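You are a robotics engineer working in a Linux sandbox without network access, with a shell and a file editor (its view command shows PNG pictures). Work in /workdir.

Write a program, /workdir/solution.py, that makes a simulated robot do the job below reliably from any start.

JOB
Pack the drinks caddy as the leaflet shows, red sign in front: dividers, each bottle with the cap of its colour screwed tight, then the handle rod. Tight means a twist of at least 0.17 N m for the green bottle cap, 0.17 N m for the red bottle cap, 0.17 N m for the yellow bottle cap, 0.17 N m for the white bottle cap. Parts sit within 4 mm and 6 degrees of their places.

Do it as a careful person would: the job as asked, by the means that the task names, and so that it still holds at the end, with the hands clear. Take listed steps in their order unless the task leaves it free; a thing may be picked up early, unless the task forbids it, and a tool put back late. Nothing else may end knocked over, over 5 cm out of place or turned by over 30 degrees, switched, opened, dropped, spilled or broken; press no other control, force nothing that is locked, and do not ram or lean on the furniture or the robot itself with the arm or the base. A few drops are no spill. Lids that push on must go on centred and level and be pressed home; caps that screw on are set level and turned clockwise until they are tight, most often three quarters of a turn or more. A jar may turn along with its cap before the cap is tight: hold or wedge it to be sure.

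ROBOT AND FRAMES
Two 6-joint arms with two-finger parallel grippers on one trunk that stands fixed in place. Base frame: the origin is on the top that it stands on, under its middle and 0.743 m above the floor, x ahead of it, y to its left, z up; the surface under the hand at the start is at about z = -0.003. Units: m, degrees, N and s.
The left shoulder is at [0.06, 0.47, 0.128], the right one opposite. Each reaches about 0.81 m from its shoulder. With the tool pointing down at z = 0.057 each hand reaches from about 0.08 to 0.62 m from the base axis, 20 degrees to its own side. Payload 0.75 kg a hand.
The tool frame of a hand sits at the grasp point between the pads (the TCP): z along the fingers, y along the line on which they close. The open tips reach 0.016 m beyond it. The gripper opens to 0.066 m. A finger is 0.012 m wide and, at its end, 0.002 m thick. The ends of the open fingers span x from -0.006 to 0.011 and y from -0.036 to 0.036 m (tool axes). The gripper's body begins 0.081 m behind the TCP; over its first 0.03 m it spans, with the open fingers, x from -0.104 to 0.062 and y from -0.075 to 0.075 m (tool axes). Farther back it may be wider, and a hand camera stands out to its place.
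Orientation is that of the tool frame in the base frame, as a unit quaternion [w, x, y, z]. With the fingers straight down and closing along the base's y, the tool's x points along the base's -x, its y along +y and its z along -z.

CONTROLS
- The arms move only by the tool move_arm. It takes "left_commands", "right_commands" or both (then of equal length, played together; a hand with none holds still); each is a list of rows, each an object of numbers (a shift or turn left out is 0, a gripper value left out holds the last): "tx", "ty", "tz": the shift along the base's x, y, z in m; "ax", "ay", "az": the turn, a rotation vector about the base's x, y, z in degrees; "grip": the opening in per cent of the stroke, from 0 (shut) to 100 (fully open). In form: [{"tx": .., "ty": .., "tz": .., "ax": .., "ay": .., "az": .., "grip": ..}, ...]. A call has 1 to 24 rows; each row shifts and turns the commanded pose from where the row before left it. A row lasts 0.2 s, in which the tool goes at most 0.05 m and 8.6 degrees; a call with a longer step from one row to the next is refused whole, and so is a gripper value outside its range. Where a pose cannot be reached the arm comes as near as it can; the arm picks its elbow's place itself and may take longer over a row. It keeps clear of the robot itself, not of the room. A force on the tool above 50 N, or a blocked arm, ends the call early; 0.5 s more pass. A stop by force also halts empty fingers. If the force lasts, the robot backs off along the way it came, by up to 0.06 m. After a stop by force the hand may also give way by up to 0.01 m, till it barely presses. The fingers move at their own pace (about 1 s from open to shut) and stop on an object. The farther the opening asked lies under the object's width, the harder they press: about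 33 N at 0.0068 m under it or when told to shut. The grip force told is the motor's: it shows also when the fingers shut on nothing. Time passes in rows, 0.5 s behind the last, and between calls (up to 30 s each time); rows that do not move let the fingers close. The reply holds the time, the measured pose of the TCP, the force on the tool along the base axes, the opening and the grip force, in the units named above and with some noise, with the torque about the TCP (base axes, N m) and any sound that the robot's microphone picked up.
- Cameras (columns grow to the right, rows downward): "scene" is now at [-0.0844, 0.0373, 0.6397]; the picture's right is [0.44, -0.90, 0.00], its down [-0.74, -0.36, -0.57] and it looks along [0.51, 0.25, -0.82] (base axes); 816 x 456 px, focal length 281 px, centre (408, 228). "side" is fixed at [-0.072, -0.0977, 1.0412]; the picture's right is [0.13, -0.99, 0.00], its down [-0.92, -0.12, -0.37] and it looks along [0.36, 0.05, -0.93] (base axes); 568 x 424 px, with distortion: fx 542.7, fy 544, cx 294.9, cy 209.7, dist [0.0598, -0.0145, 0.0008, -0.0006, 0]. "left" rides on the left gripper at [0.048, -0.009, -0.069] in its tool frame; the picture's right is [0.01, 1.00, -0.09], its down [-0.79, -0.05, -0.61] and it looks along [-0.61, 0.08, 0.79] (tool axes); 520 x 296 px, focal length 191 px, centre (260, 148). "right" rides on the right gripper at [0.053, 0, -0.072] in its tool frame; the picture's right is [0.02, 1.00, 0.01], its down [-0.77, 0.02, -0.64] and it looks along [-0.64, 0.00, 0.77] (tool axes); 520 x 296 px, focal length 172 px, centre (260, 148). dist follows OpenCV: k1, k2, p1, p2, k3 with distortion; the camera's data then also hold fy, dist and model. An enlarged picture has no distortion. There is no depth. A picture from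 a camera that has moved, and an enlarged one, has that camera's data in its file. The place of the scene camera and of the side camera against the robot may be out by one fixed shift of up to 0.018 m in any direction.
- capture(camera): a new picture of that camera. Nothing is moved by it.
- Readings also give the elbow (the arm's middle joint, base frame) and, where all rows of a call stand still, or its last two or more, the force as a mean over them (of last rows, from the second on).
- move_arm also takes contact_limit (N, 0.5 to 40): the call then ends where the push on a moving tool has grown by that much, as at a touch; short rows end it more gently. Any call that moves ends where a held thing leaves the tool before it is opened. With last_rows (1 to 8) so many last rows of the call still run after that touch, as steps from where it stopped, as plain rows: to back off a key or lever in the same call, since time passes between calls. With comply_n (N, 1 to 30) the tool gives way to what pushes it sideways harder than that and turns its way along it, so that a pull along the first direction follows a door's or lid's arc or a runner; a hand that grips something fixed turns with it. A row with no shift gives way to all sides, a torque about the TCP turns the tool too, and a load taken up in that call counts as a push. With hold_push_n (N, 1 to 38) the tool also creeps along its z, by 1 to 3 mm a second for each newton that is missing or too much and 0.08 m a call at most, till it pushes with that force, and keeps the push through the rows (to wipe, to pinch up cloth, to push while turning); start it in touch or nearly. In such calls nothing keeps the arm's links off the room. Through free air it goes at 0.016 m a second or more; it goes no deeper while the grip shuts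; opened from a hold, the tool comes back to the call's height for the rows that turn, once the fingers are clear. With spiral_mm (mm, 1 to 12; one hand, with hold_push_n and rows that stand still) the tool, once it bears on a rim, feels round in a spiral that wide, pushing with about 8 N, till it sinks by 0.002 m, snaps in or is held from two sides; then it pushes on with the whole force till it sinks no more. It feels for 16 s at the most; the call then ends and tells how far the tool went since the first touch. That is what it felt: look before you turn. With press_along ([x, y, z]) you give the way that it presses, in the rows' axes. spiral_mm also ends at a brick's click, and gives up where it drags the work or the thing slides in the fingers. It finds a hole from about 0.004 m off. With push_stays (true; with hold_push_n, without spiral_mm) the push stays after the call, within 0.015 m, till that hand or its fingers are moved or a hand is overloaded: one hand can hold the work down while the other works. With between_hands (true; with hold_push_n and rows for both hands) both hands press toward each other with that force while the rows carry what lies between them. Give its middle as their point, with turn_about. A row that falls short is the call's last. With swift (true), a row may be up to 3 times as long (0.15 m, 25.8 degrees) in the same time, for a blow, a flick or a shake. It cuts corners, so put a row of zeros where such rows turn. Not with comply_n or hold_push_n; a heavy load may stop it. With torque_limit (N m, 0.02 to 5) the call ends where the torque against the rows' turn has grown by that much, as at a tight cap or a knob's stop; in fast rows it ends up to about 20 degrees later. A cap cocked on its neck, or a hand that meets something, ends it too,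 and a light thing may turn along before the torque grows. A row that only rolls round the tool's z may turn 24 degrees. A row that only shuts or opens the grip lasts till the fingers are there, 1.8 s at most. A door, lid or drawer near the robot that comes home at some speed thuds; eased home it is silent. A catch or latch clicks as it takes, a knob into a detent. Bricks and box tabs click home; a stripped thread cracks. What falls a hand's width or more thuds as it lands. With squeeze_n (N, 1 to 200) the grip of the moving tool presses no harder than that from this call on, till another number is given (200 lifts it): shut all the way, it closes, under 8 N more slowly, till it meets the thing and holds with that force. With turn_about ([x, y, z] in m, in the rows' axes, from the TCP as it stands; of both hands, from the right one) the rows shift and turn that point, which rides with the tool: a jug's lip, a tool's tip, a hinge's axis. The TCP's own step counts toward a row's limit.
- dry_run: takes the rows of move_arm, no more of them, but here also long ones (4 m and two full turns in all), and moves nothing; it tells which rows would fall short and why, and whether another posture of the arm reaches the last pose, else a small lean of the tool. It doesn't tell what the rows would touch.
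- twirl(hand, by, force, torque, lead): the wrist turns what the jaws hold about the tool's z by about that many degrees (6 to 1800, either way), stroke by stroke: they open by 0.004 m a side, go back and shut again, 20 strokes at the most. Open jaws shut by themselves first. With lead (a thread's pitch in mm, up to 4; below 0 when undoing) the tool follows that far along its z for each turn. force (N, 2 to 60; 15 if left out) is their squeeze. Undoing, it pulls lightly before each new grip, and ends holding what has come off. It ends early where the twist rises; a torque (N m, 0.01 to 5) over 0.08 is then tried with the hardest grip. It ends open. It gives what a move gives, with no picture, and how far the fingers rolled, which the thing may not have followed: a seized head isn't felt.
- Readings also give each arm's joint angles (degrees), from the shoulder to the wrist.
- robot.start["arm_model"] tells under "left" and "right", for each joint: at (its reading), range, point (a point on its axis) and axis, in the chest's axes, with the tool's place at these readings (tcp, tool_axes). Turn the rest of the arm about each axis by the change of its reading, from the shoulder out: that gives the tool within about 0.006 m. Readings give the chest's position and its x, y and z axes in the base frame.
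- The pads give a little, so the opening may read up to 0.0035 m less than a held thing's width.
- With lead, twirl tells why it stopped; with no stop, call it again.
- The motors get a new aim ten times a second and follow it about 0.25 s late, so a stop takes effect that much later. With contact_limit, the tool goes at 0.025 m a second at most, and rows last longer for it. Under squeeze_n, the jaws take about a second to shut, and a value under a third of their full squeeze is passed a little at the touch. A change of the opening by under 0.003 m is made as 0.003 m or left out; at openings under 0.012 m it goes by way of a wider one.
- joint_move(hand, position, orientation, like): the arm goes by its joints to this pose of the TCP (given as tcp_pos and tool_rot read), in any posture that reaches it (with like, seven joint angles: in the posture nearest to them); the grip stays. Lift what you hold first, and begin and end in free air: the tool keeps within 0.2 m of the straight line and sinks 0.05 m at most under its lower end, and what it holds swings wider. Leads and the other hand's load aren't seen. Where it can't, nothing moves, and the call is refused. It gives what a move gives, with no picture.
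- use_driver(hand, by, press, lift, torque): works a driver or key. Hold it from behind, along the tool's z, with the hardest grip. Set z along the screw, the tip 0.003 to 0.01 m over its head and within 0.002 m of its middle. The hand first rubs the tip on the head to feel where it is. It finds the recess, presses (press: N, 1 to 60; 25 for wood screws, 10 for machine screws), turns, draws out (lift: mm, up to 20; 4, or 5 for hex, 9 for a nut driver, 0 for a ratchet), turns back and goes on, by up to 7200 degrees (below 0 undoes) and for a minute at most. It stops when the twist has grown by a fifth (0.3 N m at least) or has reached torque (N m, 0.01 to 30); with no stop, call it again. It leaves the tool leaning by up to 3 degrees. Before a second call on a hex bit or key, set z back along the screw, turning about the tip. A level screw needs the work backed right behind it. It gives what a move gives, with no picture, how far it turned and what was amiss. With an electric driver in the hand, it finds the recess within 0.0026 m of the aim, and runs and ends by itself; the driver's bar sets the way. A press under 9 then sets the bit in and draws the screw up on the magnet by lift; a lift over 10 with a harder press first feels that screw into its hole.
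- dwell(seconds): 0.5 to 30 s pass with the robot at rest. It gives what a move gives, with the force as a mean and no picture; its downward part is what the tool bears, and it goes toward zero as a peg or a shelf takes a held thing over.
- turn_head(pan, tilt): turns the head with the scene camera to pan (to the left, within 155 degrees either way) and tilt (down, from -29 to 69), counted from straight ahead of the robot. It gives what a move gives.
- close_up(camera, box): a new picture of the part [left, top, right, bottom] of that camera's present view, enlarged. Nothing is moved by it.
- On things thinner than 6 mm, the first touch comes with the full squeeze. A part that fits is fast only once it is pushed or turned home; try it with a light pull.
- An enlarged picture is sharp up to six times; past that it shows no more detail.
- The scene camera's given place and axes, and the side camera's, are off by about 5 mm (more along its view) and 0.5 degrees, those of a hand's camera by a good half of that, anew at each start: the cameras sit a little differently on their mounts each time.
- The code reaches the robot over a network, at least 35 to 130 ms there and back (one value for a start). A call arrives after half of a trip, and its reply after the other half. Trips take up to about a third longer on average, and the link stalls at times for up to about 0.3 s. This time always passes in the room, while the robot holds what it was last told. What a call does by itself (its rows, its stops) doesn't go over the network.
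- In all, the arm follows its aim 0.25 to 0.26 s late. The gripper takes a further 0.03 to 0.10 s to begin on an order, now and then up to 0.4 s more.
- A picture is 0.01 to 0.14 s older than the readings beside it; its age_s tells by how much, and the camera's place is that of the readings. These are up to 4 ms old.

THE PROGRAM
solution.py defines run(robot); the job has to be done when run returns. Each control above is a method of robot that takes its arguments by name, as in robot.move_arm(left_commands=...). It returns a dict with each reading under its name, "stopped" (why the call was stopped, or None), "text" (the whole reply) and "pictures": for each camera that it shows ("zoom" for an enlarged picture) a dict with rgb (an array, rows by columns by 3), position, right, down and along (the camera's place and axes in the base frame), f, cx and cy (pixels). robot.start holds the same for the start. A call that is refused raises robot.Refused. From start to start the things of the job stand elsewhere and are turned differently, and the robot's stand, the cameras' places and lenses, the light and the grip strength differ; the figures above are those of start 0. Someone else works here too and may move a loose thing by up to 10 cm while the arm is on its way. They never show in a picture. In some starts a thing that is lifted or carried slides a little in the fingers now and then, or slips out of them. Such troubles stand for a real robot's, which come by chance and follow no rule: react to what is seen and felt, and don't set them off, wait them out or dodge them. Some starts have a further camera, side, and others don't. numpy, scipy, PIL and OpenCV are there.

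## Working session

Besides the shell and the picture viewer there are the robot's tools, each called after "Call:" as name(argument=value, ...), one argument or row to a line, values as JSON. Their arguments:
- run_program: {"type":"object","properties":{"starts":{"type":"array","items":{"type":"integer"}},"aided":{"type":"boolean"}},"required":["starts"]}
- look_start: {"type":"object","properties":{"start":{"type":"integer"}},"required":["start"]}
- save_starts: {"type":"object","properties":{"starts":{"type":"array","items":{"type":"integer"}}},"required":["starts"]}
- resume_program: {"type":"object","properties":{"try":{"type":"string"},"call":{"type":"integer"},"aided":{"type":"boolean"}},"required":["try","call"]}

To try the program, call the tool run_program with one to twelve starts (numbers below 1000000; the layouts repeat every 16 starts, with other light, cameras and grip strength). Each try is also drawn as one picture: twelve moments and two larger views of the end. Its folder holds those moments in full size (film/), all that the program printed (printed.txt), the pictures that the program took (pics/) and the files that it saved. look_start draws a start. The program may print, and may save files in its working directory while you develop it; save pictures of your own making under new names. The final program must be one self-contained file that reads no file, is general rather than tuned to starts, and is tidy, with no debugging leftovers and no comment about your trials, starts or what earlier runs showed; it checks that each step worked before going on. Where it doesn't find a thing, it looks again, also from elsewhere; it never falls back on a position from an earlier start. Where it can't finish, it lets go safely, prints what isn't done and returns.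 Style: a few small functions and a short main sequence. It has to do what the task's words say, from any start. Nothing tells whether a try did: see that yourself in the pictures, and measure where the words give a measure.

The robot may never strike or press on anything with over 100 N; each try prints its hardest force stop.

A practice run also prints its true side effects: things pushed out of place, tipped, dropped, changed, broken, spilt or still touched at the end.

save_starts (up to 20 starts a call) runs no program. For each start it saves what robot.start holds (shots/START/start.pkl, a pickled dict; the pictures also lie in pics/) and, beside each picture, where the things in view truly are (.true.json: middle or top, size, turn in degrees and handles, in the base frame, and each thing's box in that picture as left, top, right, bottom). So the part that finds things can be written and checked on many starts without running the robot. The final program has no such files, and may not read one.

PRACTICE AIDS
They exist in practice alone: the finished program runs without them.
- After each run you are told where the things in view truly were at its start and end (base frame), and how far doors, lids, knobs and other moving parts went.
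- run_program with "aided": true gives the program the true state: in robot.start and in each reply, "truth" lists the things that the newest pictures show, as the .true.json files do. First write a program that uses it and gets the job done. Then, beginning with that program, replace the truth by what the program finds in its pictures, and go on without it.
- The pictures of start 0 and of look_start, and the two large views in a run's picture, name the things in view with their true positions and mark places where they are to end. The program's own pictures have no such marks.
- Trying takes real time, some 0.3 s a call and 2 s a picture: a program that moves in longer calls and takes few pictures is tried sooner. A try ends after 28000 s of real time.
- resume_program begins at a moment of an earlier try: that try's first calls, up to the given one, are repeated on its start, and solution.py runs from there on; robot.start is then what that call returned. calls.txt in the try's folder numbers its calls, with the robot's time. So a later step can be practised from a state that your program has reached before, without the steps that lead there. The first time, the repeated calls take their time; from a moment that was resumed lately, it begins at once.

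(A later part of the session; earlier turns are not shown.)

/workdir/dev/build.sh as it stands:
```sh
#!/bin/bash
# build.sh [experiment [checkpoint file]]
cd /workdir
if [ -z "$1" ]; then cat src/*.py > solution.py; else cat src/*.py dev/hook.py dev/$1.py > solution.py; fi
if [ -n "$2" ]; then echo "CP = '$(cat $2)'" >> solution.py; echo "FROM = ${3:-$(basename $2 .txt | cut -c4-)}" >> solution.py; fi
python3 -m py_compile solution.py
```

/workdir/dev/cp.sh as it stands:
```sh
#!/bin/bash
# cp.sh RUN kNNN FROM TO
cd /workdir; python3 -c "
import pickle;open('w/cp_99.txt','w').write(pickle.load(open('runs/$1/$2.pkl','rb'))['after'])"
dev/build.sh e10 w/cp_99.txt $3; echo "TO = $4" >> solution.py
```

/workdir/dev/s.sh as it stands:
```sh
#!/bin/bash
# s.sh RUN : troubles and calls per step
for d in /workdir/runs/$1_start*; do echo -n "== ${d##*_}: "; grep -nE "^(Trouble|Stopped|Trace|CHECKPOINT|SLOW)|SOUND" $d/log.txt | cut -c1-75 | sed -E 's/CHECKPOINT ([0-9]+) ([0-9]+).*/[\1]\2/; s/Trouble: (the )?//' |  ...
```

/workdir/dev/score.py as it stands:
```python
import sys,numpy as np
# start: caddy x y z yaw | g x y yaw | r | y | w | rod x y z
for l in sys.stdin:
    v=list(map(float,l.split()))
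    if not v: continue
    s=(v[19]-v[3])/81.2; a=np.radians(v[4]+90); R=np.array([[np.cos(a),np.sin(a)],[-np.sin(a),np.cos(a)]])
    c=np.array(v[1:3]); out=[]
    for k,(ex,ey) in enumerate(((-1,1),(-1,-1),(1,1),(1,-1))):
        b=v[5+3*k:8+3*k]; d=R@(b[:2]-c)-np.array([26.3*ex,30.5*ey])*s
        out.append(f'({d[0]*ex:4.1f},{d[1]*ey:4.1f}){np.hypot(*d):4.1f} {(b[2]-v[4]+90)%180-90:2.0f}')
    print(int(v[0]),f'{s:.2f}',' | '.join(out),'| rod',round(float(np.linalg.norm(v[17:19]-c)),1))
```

```bash
cd /workdir && python3 dev/score.py <<'E'
111 183 -43 91 -91 160 -11 90 156 -75 -90 210 -10 90 210 -73 -91 183 -41 173
118 191 -41 93 -93 167 -9 88 164 -72 -92 219 -11 85 217 -73 86 191 -40 174
120 177 -32 92 -89 152 -2 89 154 -63 -91 202 -3 91 203 -61 88 177 -33 168
121 189 -43 89 -91 163 -12 87 162 -73 88 216 -13 87 216 -73 87 189 -43 168
122 185 -39 86 -89 161 -11 -92 161 -68 -87 208 -11 -90 210 -67 -92 185 -40 160
123 180 -46 95 -88 155 -15 -89 156 -78 94 206 -14 90 207 -76 89 180 -45 174
124 182 -37 90 -90 158 -7 -93 158 -66 -89 207 -9 87 208 -67 89 182 -39 165
125 177 -42 91 -93 154 -12 -91 151 -70 90 202 -14 86 201 -73 86 177 -42 167
126 187 -41 94 -89 159 -11 89 161 -73 -91 213 -9 -90 214 -71 -90 187 -41 175
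127 183 -45 91 -91 158 -14 90 156 -78 -93 210 -14 89 209 -76 -93 183 -45 173
128 188 -46 96 -94 165 -13 83 160 -75 -97 217 -17 -95 213 -79 -94 188 -48 177
129 179 -39 99 -90 153 -7 -93 151 -71 -89 208 -7 -92 207 -73 88 179 -39 184
E
dev/s.sh 056 | sed -E 's/[0-9]+:\[[0-9]+\][0-9]+ //g'
```

```text
111 1.01 (-3.0, 0.8) 3.1  1 | (-0.1, 1.7) 1.7  1 | (-0.1, 2.7) 2.7  1 | ( 1.0,-1.3) 1.6  0 | rod 2.0
118 1.00 (-0.6, 0.3) 0.7  1 | (-0.9, 1.9) 2.1  1 | ( 0.2, 1.0) 1.0 -2 | ( 1.4, 0.2) 1.4 -1 | rod 1.0
120 0.94 (-0.1, 1.9) 1.9 -2 | (-1.1, 2.0) 2.3 -2 | ( 0.9, 0.0) 0.9  0 | ( 0.9, 0.9) 1.3 -3 | rod 1.0
121 0.97 ( 0.9, 0.9) 1.3 -2 | ( 0.9, 0.8) 1.2 -1 | ( 0.9, 0.8) 1.2 -2 | ( 1.9,-0.1) 1.9 -2 | rod 0.0
122 0.91 (-0.5, 0.6) 0.8 -3 | ( 0.5, 0.8) 0.9  2 | (-0.5,-0.2) 0.5 -1 | ( 0.5, 0.6) 0.8 -3 | rod 1.0
123 0.97 (-1.7, 2.2) 2.8 -1 | (-0.5, 1.5) 1.5  2 | ( 1.5, 1.4) 2.1 -2 | ( 0.3, 1.3) 1.3 -3 | rod 1.0
124 0.92 (-0.3, 1.8) 1.9 -3 | (-0.3, 0.8) 0.9  1 | ( 0.7,-0.2) 0.7 -3 | ( 1.7, 1.8) 2.5 -1 | rod 2.0
125 0.94 (-0.1, 0.2) 0.2  2 | (-0.1, 0.8) 0.8  3 | (-1.1, 0.7) 1.3 -1 | ( 1.0, 1.2) 1.5 -1 | rod 0.0
126 1.00 ( 1.2, 0.1) 1.2 -2 | ( 0.3, 1.1) 1.2 -2 | ( 0.3, 1.1) 1.2 -1 | ( 0.2, 0.0) 0.2 -1 | rod 0.0
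127 1.01 (-1.0,-0.2) 1.1  1 | (-0.1, 2.7) 2.7 -2 | (-0.1, 0.7) 0.7  0 | (-0.0,-0.3) 0.3 -2 | rod 0.0
128 1.00 (-1.0, 0.9) 1.3 -3 | (-0.3, 0.5) 0.6 -3 | ( 0.7, 0.5) 0.9 -1 | ( 1.0, 0.8) 1.3  0 | rod 2.0
129 1.05 (-1.5, 0.1) 1.5 -3 | ( 0.5, 0.1) 0.5  1 | ( 1.5, 0.1) 1.5 -2 | ( 0.5, 2.1) 2.1 -2 | rod 0.0
== start111: 
== start118: 
== start120: 
== start121: 55:short divider is not as expected. 161:stopped in row 4 (right hand): the held thing left the tool; t 501:rod is not centred. 
== start122: 164:green cap is not as expected. 172:fingers do not get round the green cap. 
== start123: 
== start124: 
== start125: 
== start126: 149:stopped in row 4 (right hand): the held thing left the tool; t 
== start127: 185:white bottle does not go in. 
== start128: 161:white bottle is not as expected. 169:white bottle is not as expected. 
== start129: 
```

```bash
cd /workdir && grep -n "" runs/055_start118/log.txt | sed -n '/k10[5-9]\|v10[5-9]\|Trouble/p' | head -20; sed -n '470,484p' runs/055_start118/calls.txt | cut -c1-160; cat dev/e10.py | head -80
```

```text
154:Trouble: stopped in row 4 (right hand): the held thing left the tool; the commanded pose is now the measured one.
155:#476 v105 caddy [186.81 -39.49  -2.31] -89.7 moved [-0.57 -0.41  0.07] [ 0.03  0.02 -0.15] None
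158:#480 v108 look right caddy 0.66  corr [5.03 1.6  1.49] [-0.1   0.39  0.05] 3s
167:Trouble: the white bottle is not as expected.
180:Trouble: the white bottle is not as expected.
193:Trouble: the white bottle is not as expected.
205:Trouble: the white bottle is not as expected.
219:Trouble: the white bottle is not as expected.
231:Trouble: the white bottle is not as expected.
243:Trouble: the white bottle is not as expected.
470 527.8 s move_arm
471 529.6 s move_arm
472 533.2 s move_arm
473 534.0 s move_arm
474 535.4 s move_arm
475 535.5 s close_up
476 536.0 s close_up
477 536.4 s close_up
478 548.0 s close_up
479 560.2 s move_arm
480 560.3 s close_up
481 560.8 s close_up
482 572.2 s move_arm
483 573.9 s move_arm
484 574.0 s close_up
trace_calls()
_attempt = attempt
def attempt(rig, step, part, *a):
    t0 = time.time(); _attempt(rig, step, part, *a)
    print('DONE', rel(rig, part), f'{time.time() - t0:.0f}s'); checkpoint(rig, f'{STEPS.index((step, part.name)) + 1}')
_clear = clear_hands
def clear_hands(rig):
    _clear(rig); show('end', rig.view(rig.caddy.bounds(40)), [])
_run = run
@guarded
def run(robot):
    if 'CP' not in globals(): return _run(robot)
    rig = restore(robot, CP)
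    rig.state.update({k: v for k, v in robot.start.items() if k != 'pictures'})
    for a in rig.arms: a.update()
    try:
        for step, name in STEPS[FROM:globals().get('TO')]: attempt(rig, step, rig.parts[name])
    except Trouble as t: print('Stopped', t)
    clear_hands(rig)
_ro = rod_centred
def rod_centred(rig, rod):
    x0 = rod.seat[0, 3] / MM
    try: return _ro(rig, rod)
    finally: show('rodcheck', rig.recent[-1], rig.packed()); print(f'RODCHECK hand {x0:.1f} head {rod.seat[0, 3] / MM:.1f}')
_inspect = inspect
def inspect(rig, part, *a, **k):
    s0 = rel(rig, part); t0 = time.time(); r = _inspect(rig, part, *a, **k)
    pickle.dump(dict(after=snapshot(rig), shots=rig.shots, part=part.name), open(f'i{_n[0] + 1:03d}.pkl', 'wb'))
    for v in rig.recent: show('inspect', v, rig.packed())
    print(f'#{rig.n} v{_n[0]} INSPECT {part.name} {r:.2f} {s0} -> {rel(rig, part)} z {rig.caddy.T[2, 3] / MM:.1f} {time.time() - t0:.0f}s'); return r
```

```bash
cd /workdir && sed -n '148,168p' runs/055_start118/log.txt | cut -c1-220; ls runs/055_start118/k10*.pkl; sed -n '480,495p' runs/055_start118/calls.txt
```

```text
#454 v103 look right white bottle 0.54  corr [-4.25  0.72 -1.23] [ 0.83 -0.46  0.06] 1s
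choose white bottle 0.81 right at [  0.     0.   125.03] z [ 0.26 -0.   -0.97] x [ 0.01 -0.97  0.26] 0.6s
#456 v104 look right white bottle 0.64  corr [-0.31 -0.91  1.88] [ 0.12 -0.09 -0.08] 2s
   #462 feed True 8.3,1.7,-26.6 F2.6 | 4.9,2.8,-22.1 F2.2 | 3.2,1.2,-16.6 F2.2 | 2.9,1.8,-9.8 F2.3 | 1.5,2.0,-0.9 F0.7 | -0.5,-0.6,1.8 F2.4 turn [-0.06 -0.15  0.17]
grip 24.8
   #464 STOP
Trouble: stopped in row 4 (right hand): the held thing left the tool; the commanded pose is now the measured one.
#476 v105 caddy [186.81 -39.49  -2.31] -89.7 moved [-0.57 -0.41  0.07] [ 0.03  0.02 -0.15] None
locate [('white bottle', False)] False  31s
locate [('white bottle', False)] False  19s
#480 v108 look right caddy 0.66  corr [5.03 1.6  1.49] [-0.1   0.39  0.05] 3s
locate [('white bottle', False)] False  21s
#484 v110 look left caddy 0.62  corr [-2.65 -4.95  1.97] [ 0.36 -1.27  0.58] 1s
locate [('white bottle', False)] False  19s
locate [('white bottle', False)] False  21s
locate [('white bottle', True)] True  24s
choose white bottle 1.15 left at [ 0.   0.  69.1] z [-0.84  0.   -0.54] x [-0.47 -0.27  0.84] 1.5s
choose white bottle 1.15 right at [ 0.   0.  69.1] z [-0.93  0.   -0.36] x [-0.31  0.18 -0.93] 1.5s
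#493 v114 look right white bottle 0.37 ALL0.39  corr [ 0.49 -3.2  -1.53] [-1.21 -1.4  -0.05] 5s
Trouble: the white bottle is not as expected.
#495 v115 caddy [186.78 -39.58  -2.2 ] -89.8 moved [-0.03 -0.09  0.11] [-0.06 -0.   -0.03] None
runs/055_start118/k100.pkl
runs/055_start118/k102.pkl
runs/055_start118/k103.pkl
runs/055_start118/k104.pkl
runs/055_start118/k108.pkl
480 560.3 s close_up
481 560.8 s close_up
482 572.2 s move_arm
483 573.9 s move_arm
484 574.0 s close_up
485 574.6 s close_up
486 583.6 s move_arm
487 583.7 s close_up
488 594.5 s close_up
489 609.9 s move_arm
490 610.6 s move_arm
491 611.4 s move_arm
492 612.1 s move_arm
493 612.2 s close_up
494 613.2 s close_up
495 613.7 s close_up
```

```bash
cd /workdir && dev/cp.sh 055_start118 k108 6 7 && tail -n 2 solution.py | cut -c1-100
```

```text
FROM = 6
TO = 7
```

Call:
resume_program(
  try="055_start118",
  call=481,
)

```text
start 118: the program ran to its end; ended at 770 s after 149 calls; force stops 0; side effects: none; picture: runs/057_start118/film.png
truly, at the start (base frame, m): drinks caddy middle [0.229, -0.027, 0.093], turned 142.0 degrees; long pale divider middle [0.324, 0.283, 0.038], turned 40.0 degrees; short dark divider middle [0.31, 0.208, 0.038], turned 179.0 degrees; cane juice bottle middle [0.417, -0.087, 0.062], turned 93.0 degrees; rose drink bottle middle [0.487, 0.006, 0.062], turned -83.0 degrees; turmeric drink bottle middle [0.429, -0.008, 0.062], turned 89.0 degrees; coconut milk bottle middle [0.484, -0.078, 0.062], turned -154.0 degrees; handle rod middle [0.311, 0.351, 0.022], turned 179.0 degrees; green bottle cap middle [0.216, 0.149, 0.013], turned -88.0 degrees; red bottle cap middle [0.27, 0.148, 0.013], turned 130.0 degrees; yellow bottle cap middle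 [0.394, 0.112, 0.013], turned 39.0 degrees; white bottle cap middle [0.341, 0.147, 0.013], turned -55.0 degrees; bottle tray middle [0.455, -0.045, 0.001], turned -87.0 degrees; divider board middle [0.31, 0.244, 0.007], turned -1.0 degrees; leaflet middle [0.663, -0.128, 0.13], turned -86.0 degrees; packed snack box middle [0.639, 0.24, 0.218], turned -87.0 degrees
truly, at the end (base frame, m): drinks caddy middle [0.192, -0.04, 0.093], turned -90.0 degrees; long pale divider middle [0.192, -0.041, 0.035], turned 90.0 degrees; short dark divider middle [0.192, -0.041, 0.035], turned 180.0 degrees; cane juice bottle middle [0.165, -0.009, 0.064], turned 90.0 degrees; rose drink bottle middle [0.167, -0.076, 0.064], turned -90.0 degrees; turmeric drink bottle middle [0.218, -0.013, 0.064], turned 90.0 degrees; coconut milk bottle middle [0.218, -0.072, 0.064], turned -90.0 degrees; handle rod middle [0.312, 0.352, 0.022], turned 179.0 degrees; green bottle cap middle [0.216, 0.15, 0.013], turned -88.0 degrees; red bottle cap middle [0.27, 0.15, 0.013], turned 129.0 degrees; yellow bottle cap middle [0.393, 0.113, 0.013], turned 39.0 degrees; white bottle cap middle [0.34, 0.148, 0.013], turned -55.0 degrees; divider board middle [0.31, 0.245, 0.007], turned -1.0 degrees; packed snack box middle [0.639, 0.24, 0.218], turned -87.0 degrees; packed snack box middle [0.649, 0.238, 0.166], turned -90.0 degrees; packed snack box middle [0.601, 0.342, 0.02], turned -109.0 degrees
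```

```bash
cd /workdir; cut -c1-200 runs/057_start118/log.txt | head -50
```

```text
locate [('white bottle', False)] False  2s
#484 v2 look right caddy 0.69  corr [ 0.02 -0.15 -0.31] [0.07 0.15 0.07] 1s
locate [('white bottle', False)] False  2s
#488 v4 look left caddy 0.63  corr [-2.23 -5.46  1.98] [ 0.48 -1.06  0.42] 1s
locate [('white bottle', False)] False  2s
locate [('white bottle', False)] False  2s
#493 v7 look right caddy 0.69  corr [-0.03 -0.05  0.03] [-0.   -0.04  0.1 ] 1s
locate [('white bottle', False)] False  2s
#497 v9 look left caddy 0.63  corr [-0.23  0.16  0.02] [0.02 0.   0.08] 1s
locate [('white bottle', False)] False  2s
Trouble: cannot find: white bottle.
#500 v11 caddy [186.81 -39.54  -2.24] -89.7 moved [-0.   -0.04  0.07] [-0.01 -0.01  0.01] None
locate [('white bottle', True)] True  26s
choose white bottle -0.62 right at [ 0.   0.  69.1] z [-1.    0.    0.05] x [ 0.03 -0.05 -1.  ] 0.3s
choose white bottle 1.13 right at [ 0.   0.  69.1] z [-0.99  0.    0.16] x [ 0.01  0.84 -0.54] 0.2s
#505 v14 look right white bottle 0.76  corr [-3.04 -0.2   0.58] [-0.4   1.19 -0.73] 1s
choose white bottle 1.20 right at [ 0.   0.  69.1] z [-0.99  0.    0.16] x [ 0.01  0.84 -0.54] 0.1s
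#507 v15 look right white bottle 0.75  corr [-1.57 -1.13 -1.07] [ 0.03 -0.02 -0.14] 1s
   #512 feed True 11.4,4.9,-21.2 F5.9 | 8.4,4.9,-14.2 F4.8 | 4.2,3.5,-9.6 F4.9 | 1.6,4.4,-4.8 F4.8 | 0.3,1.4,1.7 F6.3 turn [ 0.18 -0.34  0.01]
settle 1 [-0.7 -0.1 -0. ] from [ 0.3  1.4  1.7  0.2 -0.3  0. ]
grip 37.5
   #531 feed False -1.2,0.2,-44.6 F-2.2 | -0.5,-1.1,-44.4 F-0.7 | 0.2,-0.1,-42.0 F0.6 | 0.7,0.8,-36.9 F-0.9 | 1.0,1.0,-32.2 F-1.1 | -0.9,-1.4,-29.9 F0.2 | -0.5,-0.6,-26.2 F1.1 | 0.0,-0.1,-21.6 F0.0 | 
choose white bottle 1.20 right at [ 0.   0.  69.1] z [-0.93  0.   -0.36] x [-0.31  0.18 -0.93] 0.5s
#539 v16 look right white bottle 0.79  corr [-2.25  7.44 22.82] [-3.59 -1.43 -0.51] 1s
choose white bottle 1.20 right at [ 0.   0.  69.1] z [-0.93  0.   -0.36] x [-0.31  0.18 -0.93] 0.5s
#541 v17 look right white bottle 0.75  corr [-0.45 -0.59  4.54] [0.51 0.26 0.08] 1s
   #548 feed True -3.1,10.8,-32.7 F2.4 | -1.9,8.2,-27.3 F2.5 | -1.1,8.0,-21.4 F3.0 | -1.0,4.3,-16.3 F1.8 | -1.5,2.5,-10.3 F2.5 | -0.7,2.0,-5.0 F2.7 | 0.7,-0.2,0.9 F4.1 turn [-0.08  0.11  0.16]
grip 38.2
   #555 feed False -2.2,8.7,-49.9 F26.9 turn [ 2.67 -0.33  0.18]
choose white bottle 1.11 right at [  0.     0.   125.03] z [ 0.26 -0.   -0.97] x [ 0.   -0.97  0.26] 0.4s
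choose white bottle 1.11 right at [  0.     0.   125.03] z [ 0.26 -0.   -0.97] x [ 0.   -0.97  0.26] 0.4s
#560 v18 look right white bottle 0.56 ALL0.56  corr [ -2.6    3.99 -27.62] [3.11 0.12 1.17] 1s
choose white bottle 1.15 right at [  0.     0.   125.03] z [ 0.26 -0.   -0.97] x [ 0.   -0.97  0.26] 0.4s
#562 v19 look right white bottle 0.58  corr [ 0.04 -0.22  0.81] [0.58 0.34 0.05] 1s
   #568 feed True -7.8,4.0,-29.1 F3.1 | -4.9,3.2,-22.5 F3.2 | -3.5,2.5,-17.2 F2.7 | -2.4,1.9,-10.9 F3.5 | -0.4,1.3,-5.9 F4.1 | -0.8,-0.8,0.4 F3.4 turn [-0.03 -0.08 -0.04]
grip 24.8
#575 v21 look right caddy 0.64 load 0.50 est [ 59.68  84.71 155.68  -3.02] corr [ 9.17 -9.59  1.27] [-0.91 -0.94  0.02] 2s
   #581 feed True -30.3,18.3,6.1 F0.7 | -23.6,12.5,3.8 F0.1 | -16.3,7.4,-0.8 F1.1 | -9.0,3.3,-0.6 F-0.2 | -1.6,-0.9,-1.6 F0.7 | 0.8,-0.3,-1.8 F-0.3 turn [-0.23  0.12  0.46]
#583 v23 look right caddy 0.61 load 0.58 est [ 41.52  49.14 169.65  -1.62] corr [ 0.22 -0.73 -0.25] [-0.04  0.18 -0.15] 3s
   #586 feed True -15.6,6.7,-4.2 F1.1 | -8.7,2.9,-3.9 F0.4 | -1.4,-1.4,-2.6 F0.8 turn [-0.6   0.27 -0.1 ]
#588 v25 look right caddy 0.64 load 0.56 est [ 30.76  27.25 171.17  -0.1 ] corr [-0.56 -0.05 -0.45] [-0.12 -0.3  -0.1 ] 2s
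   #592 feed True 0.5,0.1,-15.5 F-1.1 | 0.7,-0.1,-11.0 F0.7 | 0.4,-0.5,-6.5 F0.0 | 0.4,0.0,1.4 F-0.3 turn [ 0.44 -0.02 -0.27]
#594 v27 look right caddy 0.65 load 0.54 est [ 30.82  26.39 151.49   1.77] corr [ 0.63 -0.21 -0.24] [0.04 0.37 0.03] 2s
   #595 feed True 0.9,1.7,0.4 F1.1 turn [ 0.6  -0.51 -0.55]
#597 v29 look right caddy 0.64 load 0.55 est [ 31.97  26.46 143.25   0.82] corr [-0.16  0.07 -0.12] [-0.11  0.03  0.03] 2s
   #600 feed True -0.1,0.3,-6.1 F-0.7 | -0.5,1.3,-2.8 F-0.7 | -0.1,0.3,0.8 F-0.2 turn [0.01 0.05 0.11]
#602 v31 look right caddy 0.63 load 0.53 est [ 31.16  26.93 128.17   0.25] corr [-0.22 -0.07 -0.47] [ 0.17 -0.04 -0.16] 2s
   #614 feed False 0.3,0.2,-51.5 F-1.3 | -0.3,-1.0,-47.7 F-0.4 | 0.2,0.3,-41.3 F-1.1 | -0.5,-0.3,-38.9 F0.6 | -0.6,-0.4,-37.5 F0.2 | 0.3,-0.4,-32.7 F-0.2 | -0.1,-0.8,-26.5 F0.4 | 1.3,-0.1,-21.3 F1.2 |
#616 v33 look right caddy 0.63 load 0.48 est [31.84 25.1  70.33 -0.17] corr [ 0.37 -0.5   0.54] [ 0.    0.27 -0.13] 2s
#622 v35 look right white bottle 0.56  corr [-0.18  0.05 -0.92] [ 0.41 -0.33  0.21] 2s
```

```bash
cd /workdir && cat src/a_geometry.py src/b_shapes.py
```

```text
"""Pack the drinks caddy: dividers, bottles, caps, handle rod."""
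from contextlib import contextmanager, suppress
from functools import lru_cache
from itertools import product

import cv2
import numpy as np
from numpy.linalg import inv, norm
from scipy.spatial import ConvexHull
from scipy.spatial.transform import Rotation

MM = 0.001


class Trouble(Exception):
    """A step that did not work."""


# ---------------------------------------------------------------- geometry

def rot(*vector):
    """Rotation matrix of a rotation vector in degrees."""
    return Rotation.from_rotvec(np.ravel(vector).astype(float), degrees=True).as_matrix()


def rotvec(R):
    return Rotation.from_matrix(R[:3, :3]).as_rotvec(degrees=True)


def pose(p=(0, 0, 0), R=np.eye(3)):
    T = np.eye(4)
    T[:3, :3], T[:3, 3] = R, p
    return T


def apply(T, points):
    return np.asarray(points) @ T[:3, :3].T + T[:3, 3]


def nudged(T, shift=(0, 0, 0), turn=(0, 0, 0)):
    """T shifted, and turned about its own origin, along the base axes."""
    return pose(T[:3, 3] + shift, rot(turn) @ T[:3, :3])


def raised(T, height):
    return nudged(T, (0, 0, height))


def gap(A, B):
    """The shift and the turn that take pose A to pose B."""
    return B[:3, 3] - A[:3, 3], rotvec(B[:3, :3] @ A[:3, :3].T)


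def along(T, distance):
    """T moved along its own z."""
    return nudged(T, distance * T[:3, 2])


def unit(v):
    return np.asarray(v, float) / norm(v)


def capped(v, most):
    return v * min(1, most / (norm(v) + 1e-9))


def heading(T):
    return np.degrees(np.arctan2(T[1, 0], T[0, 0]))


def wrap(angle, period=360):
    return (angle + period / 2) % period - period / 2


def grid(*axes):
    return np.stack(np.meshgrid(*axes, indexing="ij"), -1).reshape(-1, len(axes)).astype(float)


def span(half, step):
    n = np.ceil(half / step)
    return np.arange(-n, n + 1) * step


class Placed:
    """Something with a pose T. It may ride on a carrier, and then keeps its seat on that."""

    def __init__(self, seat, carrier=None):
        self.seat, self.carrier = seat, carrier

    @property
    def T(self):
        return self.carrier.T @ self.seat if self.carrier else self.seat

    @T.setter
    def T(self, T):
        self.seat = inv(self.carrier.T) @ T if self.carrier else T

    def ride(self, carrier):
        self.carrier, self.T = carrier, self.T

    def rides(self, thing):
        return self is thing or bool(self.carrier and self.carrier.rides(thing))

    def hinge(self, rider):
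        """The frame in which a rider's small shifts and turns are told."""
        return pose(rider.T[:3, 3], self.T[:3, :3])

    def frame(self):
        return self.carrier.hinge(self) if self.carrier else pose(self.T[:3, 3])


# ---------------------------------------------------------------- shapes (mm, at scale 1)

ROOMY = 45


class Shape:
    """Convex solids and sample points on their edges. Marks add edges but hide nothing.

    It goes into its place along its way, tip first. Aliases are motions after which it looks much the same.
    """

    def __init__(self, solids, marks=(), spacing=2.0, crease=0.8, way=(0, 0, -1), tip=(0, 0, 0), aliases=()):
        self.way, self.tip, self.aliases = np.array(way), tip, aliases
        hulls = [ConvexHull(points) for points in [*solids, *marks]]
        self.planes = [np.unique(h.equations.round(5), axis=0) for h in hulls[:len(solids)]]
        self.corners = np.vstack(solids)
        self.middle, self.radius = (self.corners.min(0) + self.corners.max(0)) / 2, norm(np.ptp(self.corners, axis=0)) / 2
        self.skin = np.vstack([self.surface(h) for h in hulls[:len(solids)]])
        rows = np.vstack([self.edge_rows(h, k, spacing) for k, h in enumerate(hulls)])
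        points, n1, n2, owner = rows[:, :3], rows[:, 6:9], rows[:, 9:12], rows[:, 13]
        mark, sharp = owner >= len(solids), (n1 * n2).sum(1) < crease
        a, b, c = (self.inside(points + 0.1 * (i * n1 + j * n2), owner) & ~mark
                   for i, j in ((1, -1), (-1, 1), (1, 1)))
        concave = sharp & c & (a != b)
        n1[concave & a] *= -1
        n2[concave & b] *= -1
        keep = np.where(mark, sharp, ~(a | b | c) | concave)
        self.points, self.tangents, self.n1, self.n2 = np.split(rows[keep, :12], 4, axis=1)
        self.lengths, self.sharp = rows[keep, 12], sharp[keep]

    @staticmethod
    def edge_rows(hull, owner, spacing):
        rows, normals = [], hull.equations[:, :3]
        for i, neighbours in enumerate(hull.neighbors):
            for j in neighbours[(neighbours > i) & (normals[neighbours] @ normals[i] < 0.9999)]:
                a, b = hull.points[np.intersect1d(hull.simplices[i], hull.simplices[j])]
                n = int(np.ceil(norm(b - a) / spacing))
                rest = np.r_[unit(b - a), normals[i], normals[j], norm(b - a) / n, owner]
                rows += [np.r_[a + (k + 0.5) / n * (b - a), rest] for k in range(n)]
        return np.array(rows)

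    @staticmethod
    def surface(hull, spacing=6):
        weights = grid(*[np.linspace(0, 1, int(norm(np.ptp(hull.points, axis=0)) / spacing) + 2)] * 2)
        weights = weights[weights.sum(1) < 1.001]
        points = (np.c_[weights, 1 - weights.sum(1)] @ hull.points[hull.simplices]).reshape(-1, 3)
        return np.vstack([hull.points, points[np.unique(points // spacing, axis=0, return_index=True)[1]]])

    def distance(self, points):
        """How near the nearest of the points comes; below 0 if one is inside."""
        near = points[((points > self.corners.min(0) - ROOMY) & (points < self.corners.max(0) + ROOMY)).all(1)]
        return min((p[:, :3] @ near.T + p[:, 3:]).max(0).min(initial=ROOMY) for p in self.planes)

    def inside(self, points, owner=-1):
        return np.any([((points @ p[:, :3].T + p[:, 3]).max(1) < 0) & (owner != k)
                       for k, p in enumerate(self.planes)], axis=0)

    def outline(self, eye):
        """The samples on silhouettes, and on creases that face the eye."""
        rays = eye - self.points
        front1, front2 = (rays * self.n1).sum(1) > 0, (rays * self.n2).sum(1) > 0
        return np.flatnonzero((front1 != front2) | (front1 & self.sharp))

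    def hides(self, eye, points, margin=-0.15):
        rays = points - eye
        end, hidden = 1 - 0.5 / norm(rays, axis=1), np.zeros(len(points), bool)
        for p in self.planes:
            slope = rays @ p[:, :3].T + 1e-12
            t = -(p[:, :3] @ eye + p[:, 3] - margin) / slope
            enter, leave = np.where(slope < 0, t, 0).max(1), np.where(slope > 0, t, 1).min(1)
            hidden |= np.maximum(enter, 0) < np.minimum(leave, end)
        return hidden


def circle(radius, n=32):
    a = np.arange(n) * 2 * np.pi / n
    return radius * np.c_[np.cos(a), np.sin(a)]


def prism(outline, axis, *levels):
    return np.vstack([np.insert(np.array(outline, float), axis, v, axis=1) for v in levels])


def rounded(a, b, c):
    corner = np.array([(a, b - c), (a - 0.3 * c, b - 0.3 * c), (a - c, b)])
    return np.vstack([corner * signs for signs in grid((-1, 1), (-1, 1))])


FLOOR, RIB_TOP, WALL_TOP, POST_X, HOLE_Z, CADDY_TOP = 8.0, 53.4, 55.2, 65.0, 179.0, 195.7
DIVIDER_TOP, NECK_TOP, ROD_END = 66.0, 124.0, 83.5


def caddy_shape():
    """x runs from post to post; the red sign is on the -y wall."""
    solids, marks = [grid((-60.4, 60.4), (-50.7, 50.7), (0, FLOOR))], []
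    for e in (-1, 1):
        end = (e * 60.4, e * 69.5)
        solids += [grid((-69.5, 69.5), (e * 50.7, e * 57), (0, WALL_TOP)),
                   grid(end, (-57, 57), (0, WALL_TOP)),
                   grid(end, (-15.5, 15.5), (WALL_TOP, 166.5)),
                   prism(circle(CADDY_TOP - HOLE_Z) + (0, HOLE_Z), 0, *end)]
        marks.append(prism(circle(7.6, 24) + (0, HOLE_Z), 0, *end))
        for rib in ((-5.2, -3.2), (3.2, 5.2)):
            solids += [grid((e * 57.7, e * 60.4), rib, (FLOOR, RIB_TOP)),
                       grid(rib, (e * 48, e * 50.7), (FLOOR, RIB_TOP))]
    return Shape(solids, marks)


def divider_shape(half, slot_on_top):
    top = DIVIDER_TOP
    side = [(half - 2, 0), (half, 4), (half, top - 18), (half - 18, top)]
    side += [(5, top), (3, top - 4), (3, 0)] if slot_on_top else [(3, top), (3, 4), (5, 0)]
    bridge = grid((-3, 3), (-2.5, 2.5), (0, 30) if slot_on_top else (30, top))
    return Shape([prism(np.array(side) * (e, 1), 1, -2.5, 2.5) for e in (-1, 1)] + [bridge])


def bottle_shape():
    body = np.vstack([prism(rounded(21, 16, 6.5), 2, 0), prism(rounded(25, 20, 6.5), 2, 3, 91.5),
                      prism(circle(15, 16), 2, 107)])
    collar, neck = prism(circle(16.6), 2, 107, 108.7), prism(circle(13), 2, 108.7, NECK_TOP)
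    label = grid((-18, 18), (-20.1, 20.1), (51, 79.3))
    return Shape([body, collar, neck], [label], crease=0.3, aliases=[pose(R=rot(0, 0, yaw)) for yaw in range(20, 180, 20)])


def fingertip_shape(opening):
    """The last 26 mm of both fingers, in the tool frame."""
    g = opening / 2
    tips = Shape([np.vstack([grid((-1.3, 8.3), (e * g, e * (g + 1.8)), (16,)),
                             grid((-9.3, 14.2), (e * (g + 1.9), e * (g + 11.5)), (-10,))])
                  for e in (-1, 1)], spacing=1, crease=-1)
    tips.n2[tips.points[:, 2] < -9] = tips.n1[tips.points[:, 2] < -9]
    return tips


@lru_cache(None)
def hand_shape(opening):
    """Fingers, rail, wrist and camera bracket, in the tool frame."""
    g = opening / 2
    sections = ((16, -1.3, 8.3, 0, 2), (-38, -19, 25, 3.5, 24), (-60, -28, 34, 5, 26), (-81, -18, 24, 5, 26))
    fingers = [np.vstack([grid((x0, x1), (e * (g + y0), e * (g + y1)), (z,)) for z, x0, x1, y0, y1 in sections])
               for e in (-1, 1)]
    boxes = (((-33, 24), (-75, 75), (-110, -81)), ((-38, 24), (-30, 30), (-230, -110)),
             ((-108, -38), (-22, 22), (-158, -111)), ((24, 62), (-10, 10), (-110, -85)))
    return Shape(fingers + [grid(*b) for b in boxes], spacing=200)


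CADDY, BOTTLE = caddy_shape(), bottle_shape()
LONG, SHORT = divider_shape(60, True), divider_shape(50, False)
CAP = Shape([prism(circle(17.4), 2, 0, 17.3)])
ROD = Shape([np.vstack([prism(circle(7, 24), 0, 4 - ROD_END, ROD_END - 4),
                        prism(circle(5.2, 24), 0, -ROD_END, ROD_END)])],
            way=(1, 0, 0), tip=(ROD_END, 0, 0), aliases=[pose((x * MM, 0, 0)) for x in range(-27, 28, 3) if x])


class Body(Placed):
    """A shape in the room."""

    def __init__(self, name, shape, seat=np.eye(4), scale=1.0, carrier=None):
        super().__init__(seat, carrier)
        self.name, self.shape, self.scale, self.known = name, shape, scale, False
        self.aliases, self.height, self.disproved = shape.aliases, None, []

    def stand(self, height):
        """Take it to rest upright on its carrier, at that height."""
        self.height, self.seat = height, pose((*self.seat[:2, 3], height), rot(0, 0, heading(self.seat)))

    def fallen(self):
        return self.shape is not ROD and self.T[2, 2] < 0.9

    def frame(self):
        return pose(self.world(self.shape.middle)) if self.fallen() and not self.carrier else super().frame()

    def world(self, points):
        return apply(self.T, np.asarray(points) * self.scale * MM)

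    def local(self, points):
        return apply(inv(self.T), points) / (self.scale * MM)

    def at(self, point, R=np.eye(3)):
        """The seat, on this body, of a frame at one of its points."""
        return pose(np.asarray(point) * self.scale * MM, R)

    def bounds(self, margin=0.0):
        corners = self.shape.corners
        return self.world(grid(*zip(corners.min(0) - margin, corners.max(0) + margin)))

    def distance(self, other):
        """How near another body comes, in mm, up to what counts as roomy."""
        if norm(self.local(other.world(other.shape.middle)) - self.shape.middle) > 1.1 * (self.shape.radius + other.shape.radius) + ROOMY:
            return ROOMY
        return min(self.shape.distance(self.local(other.world(other.shape.points[::3]))),
                   other.shape.distance(other.local(self.world(self.shape.corners))))
```

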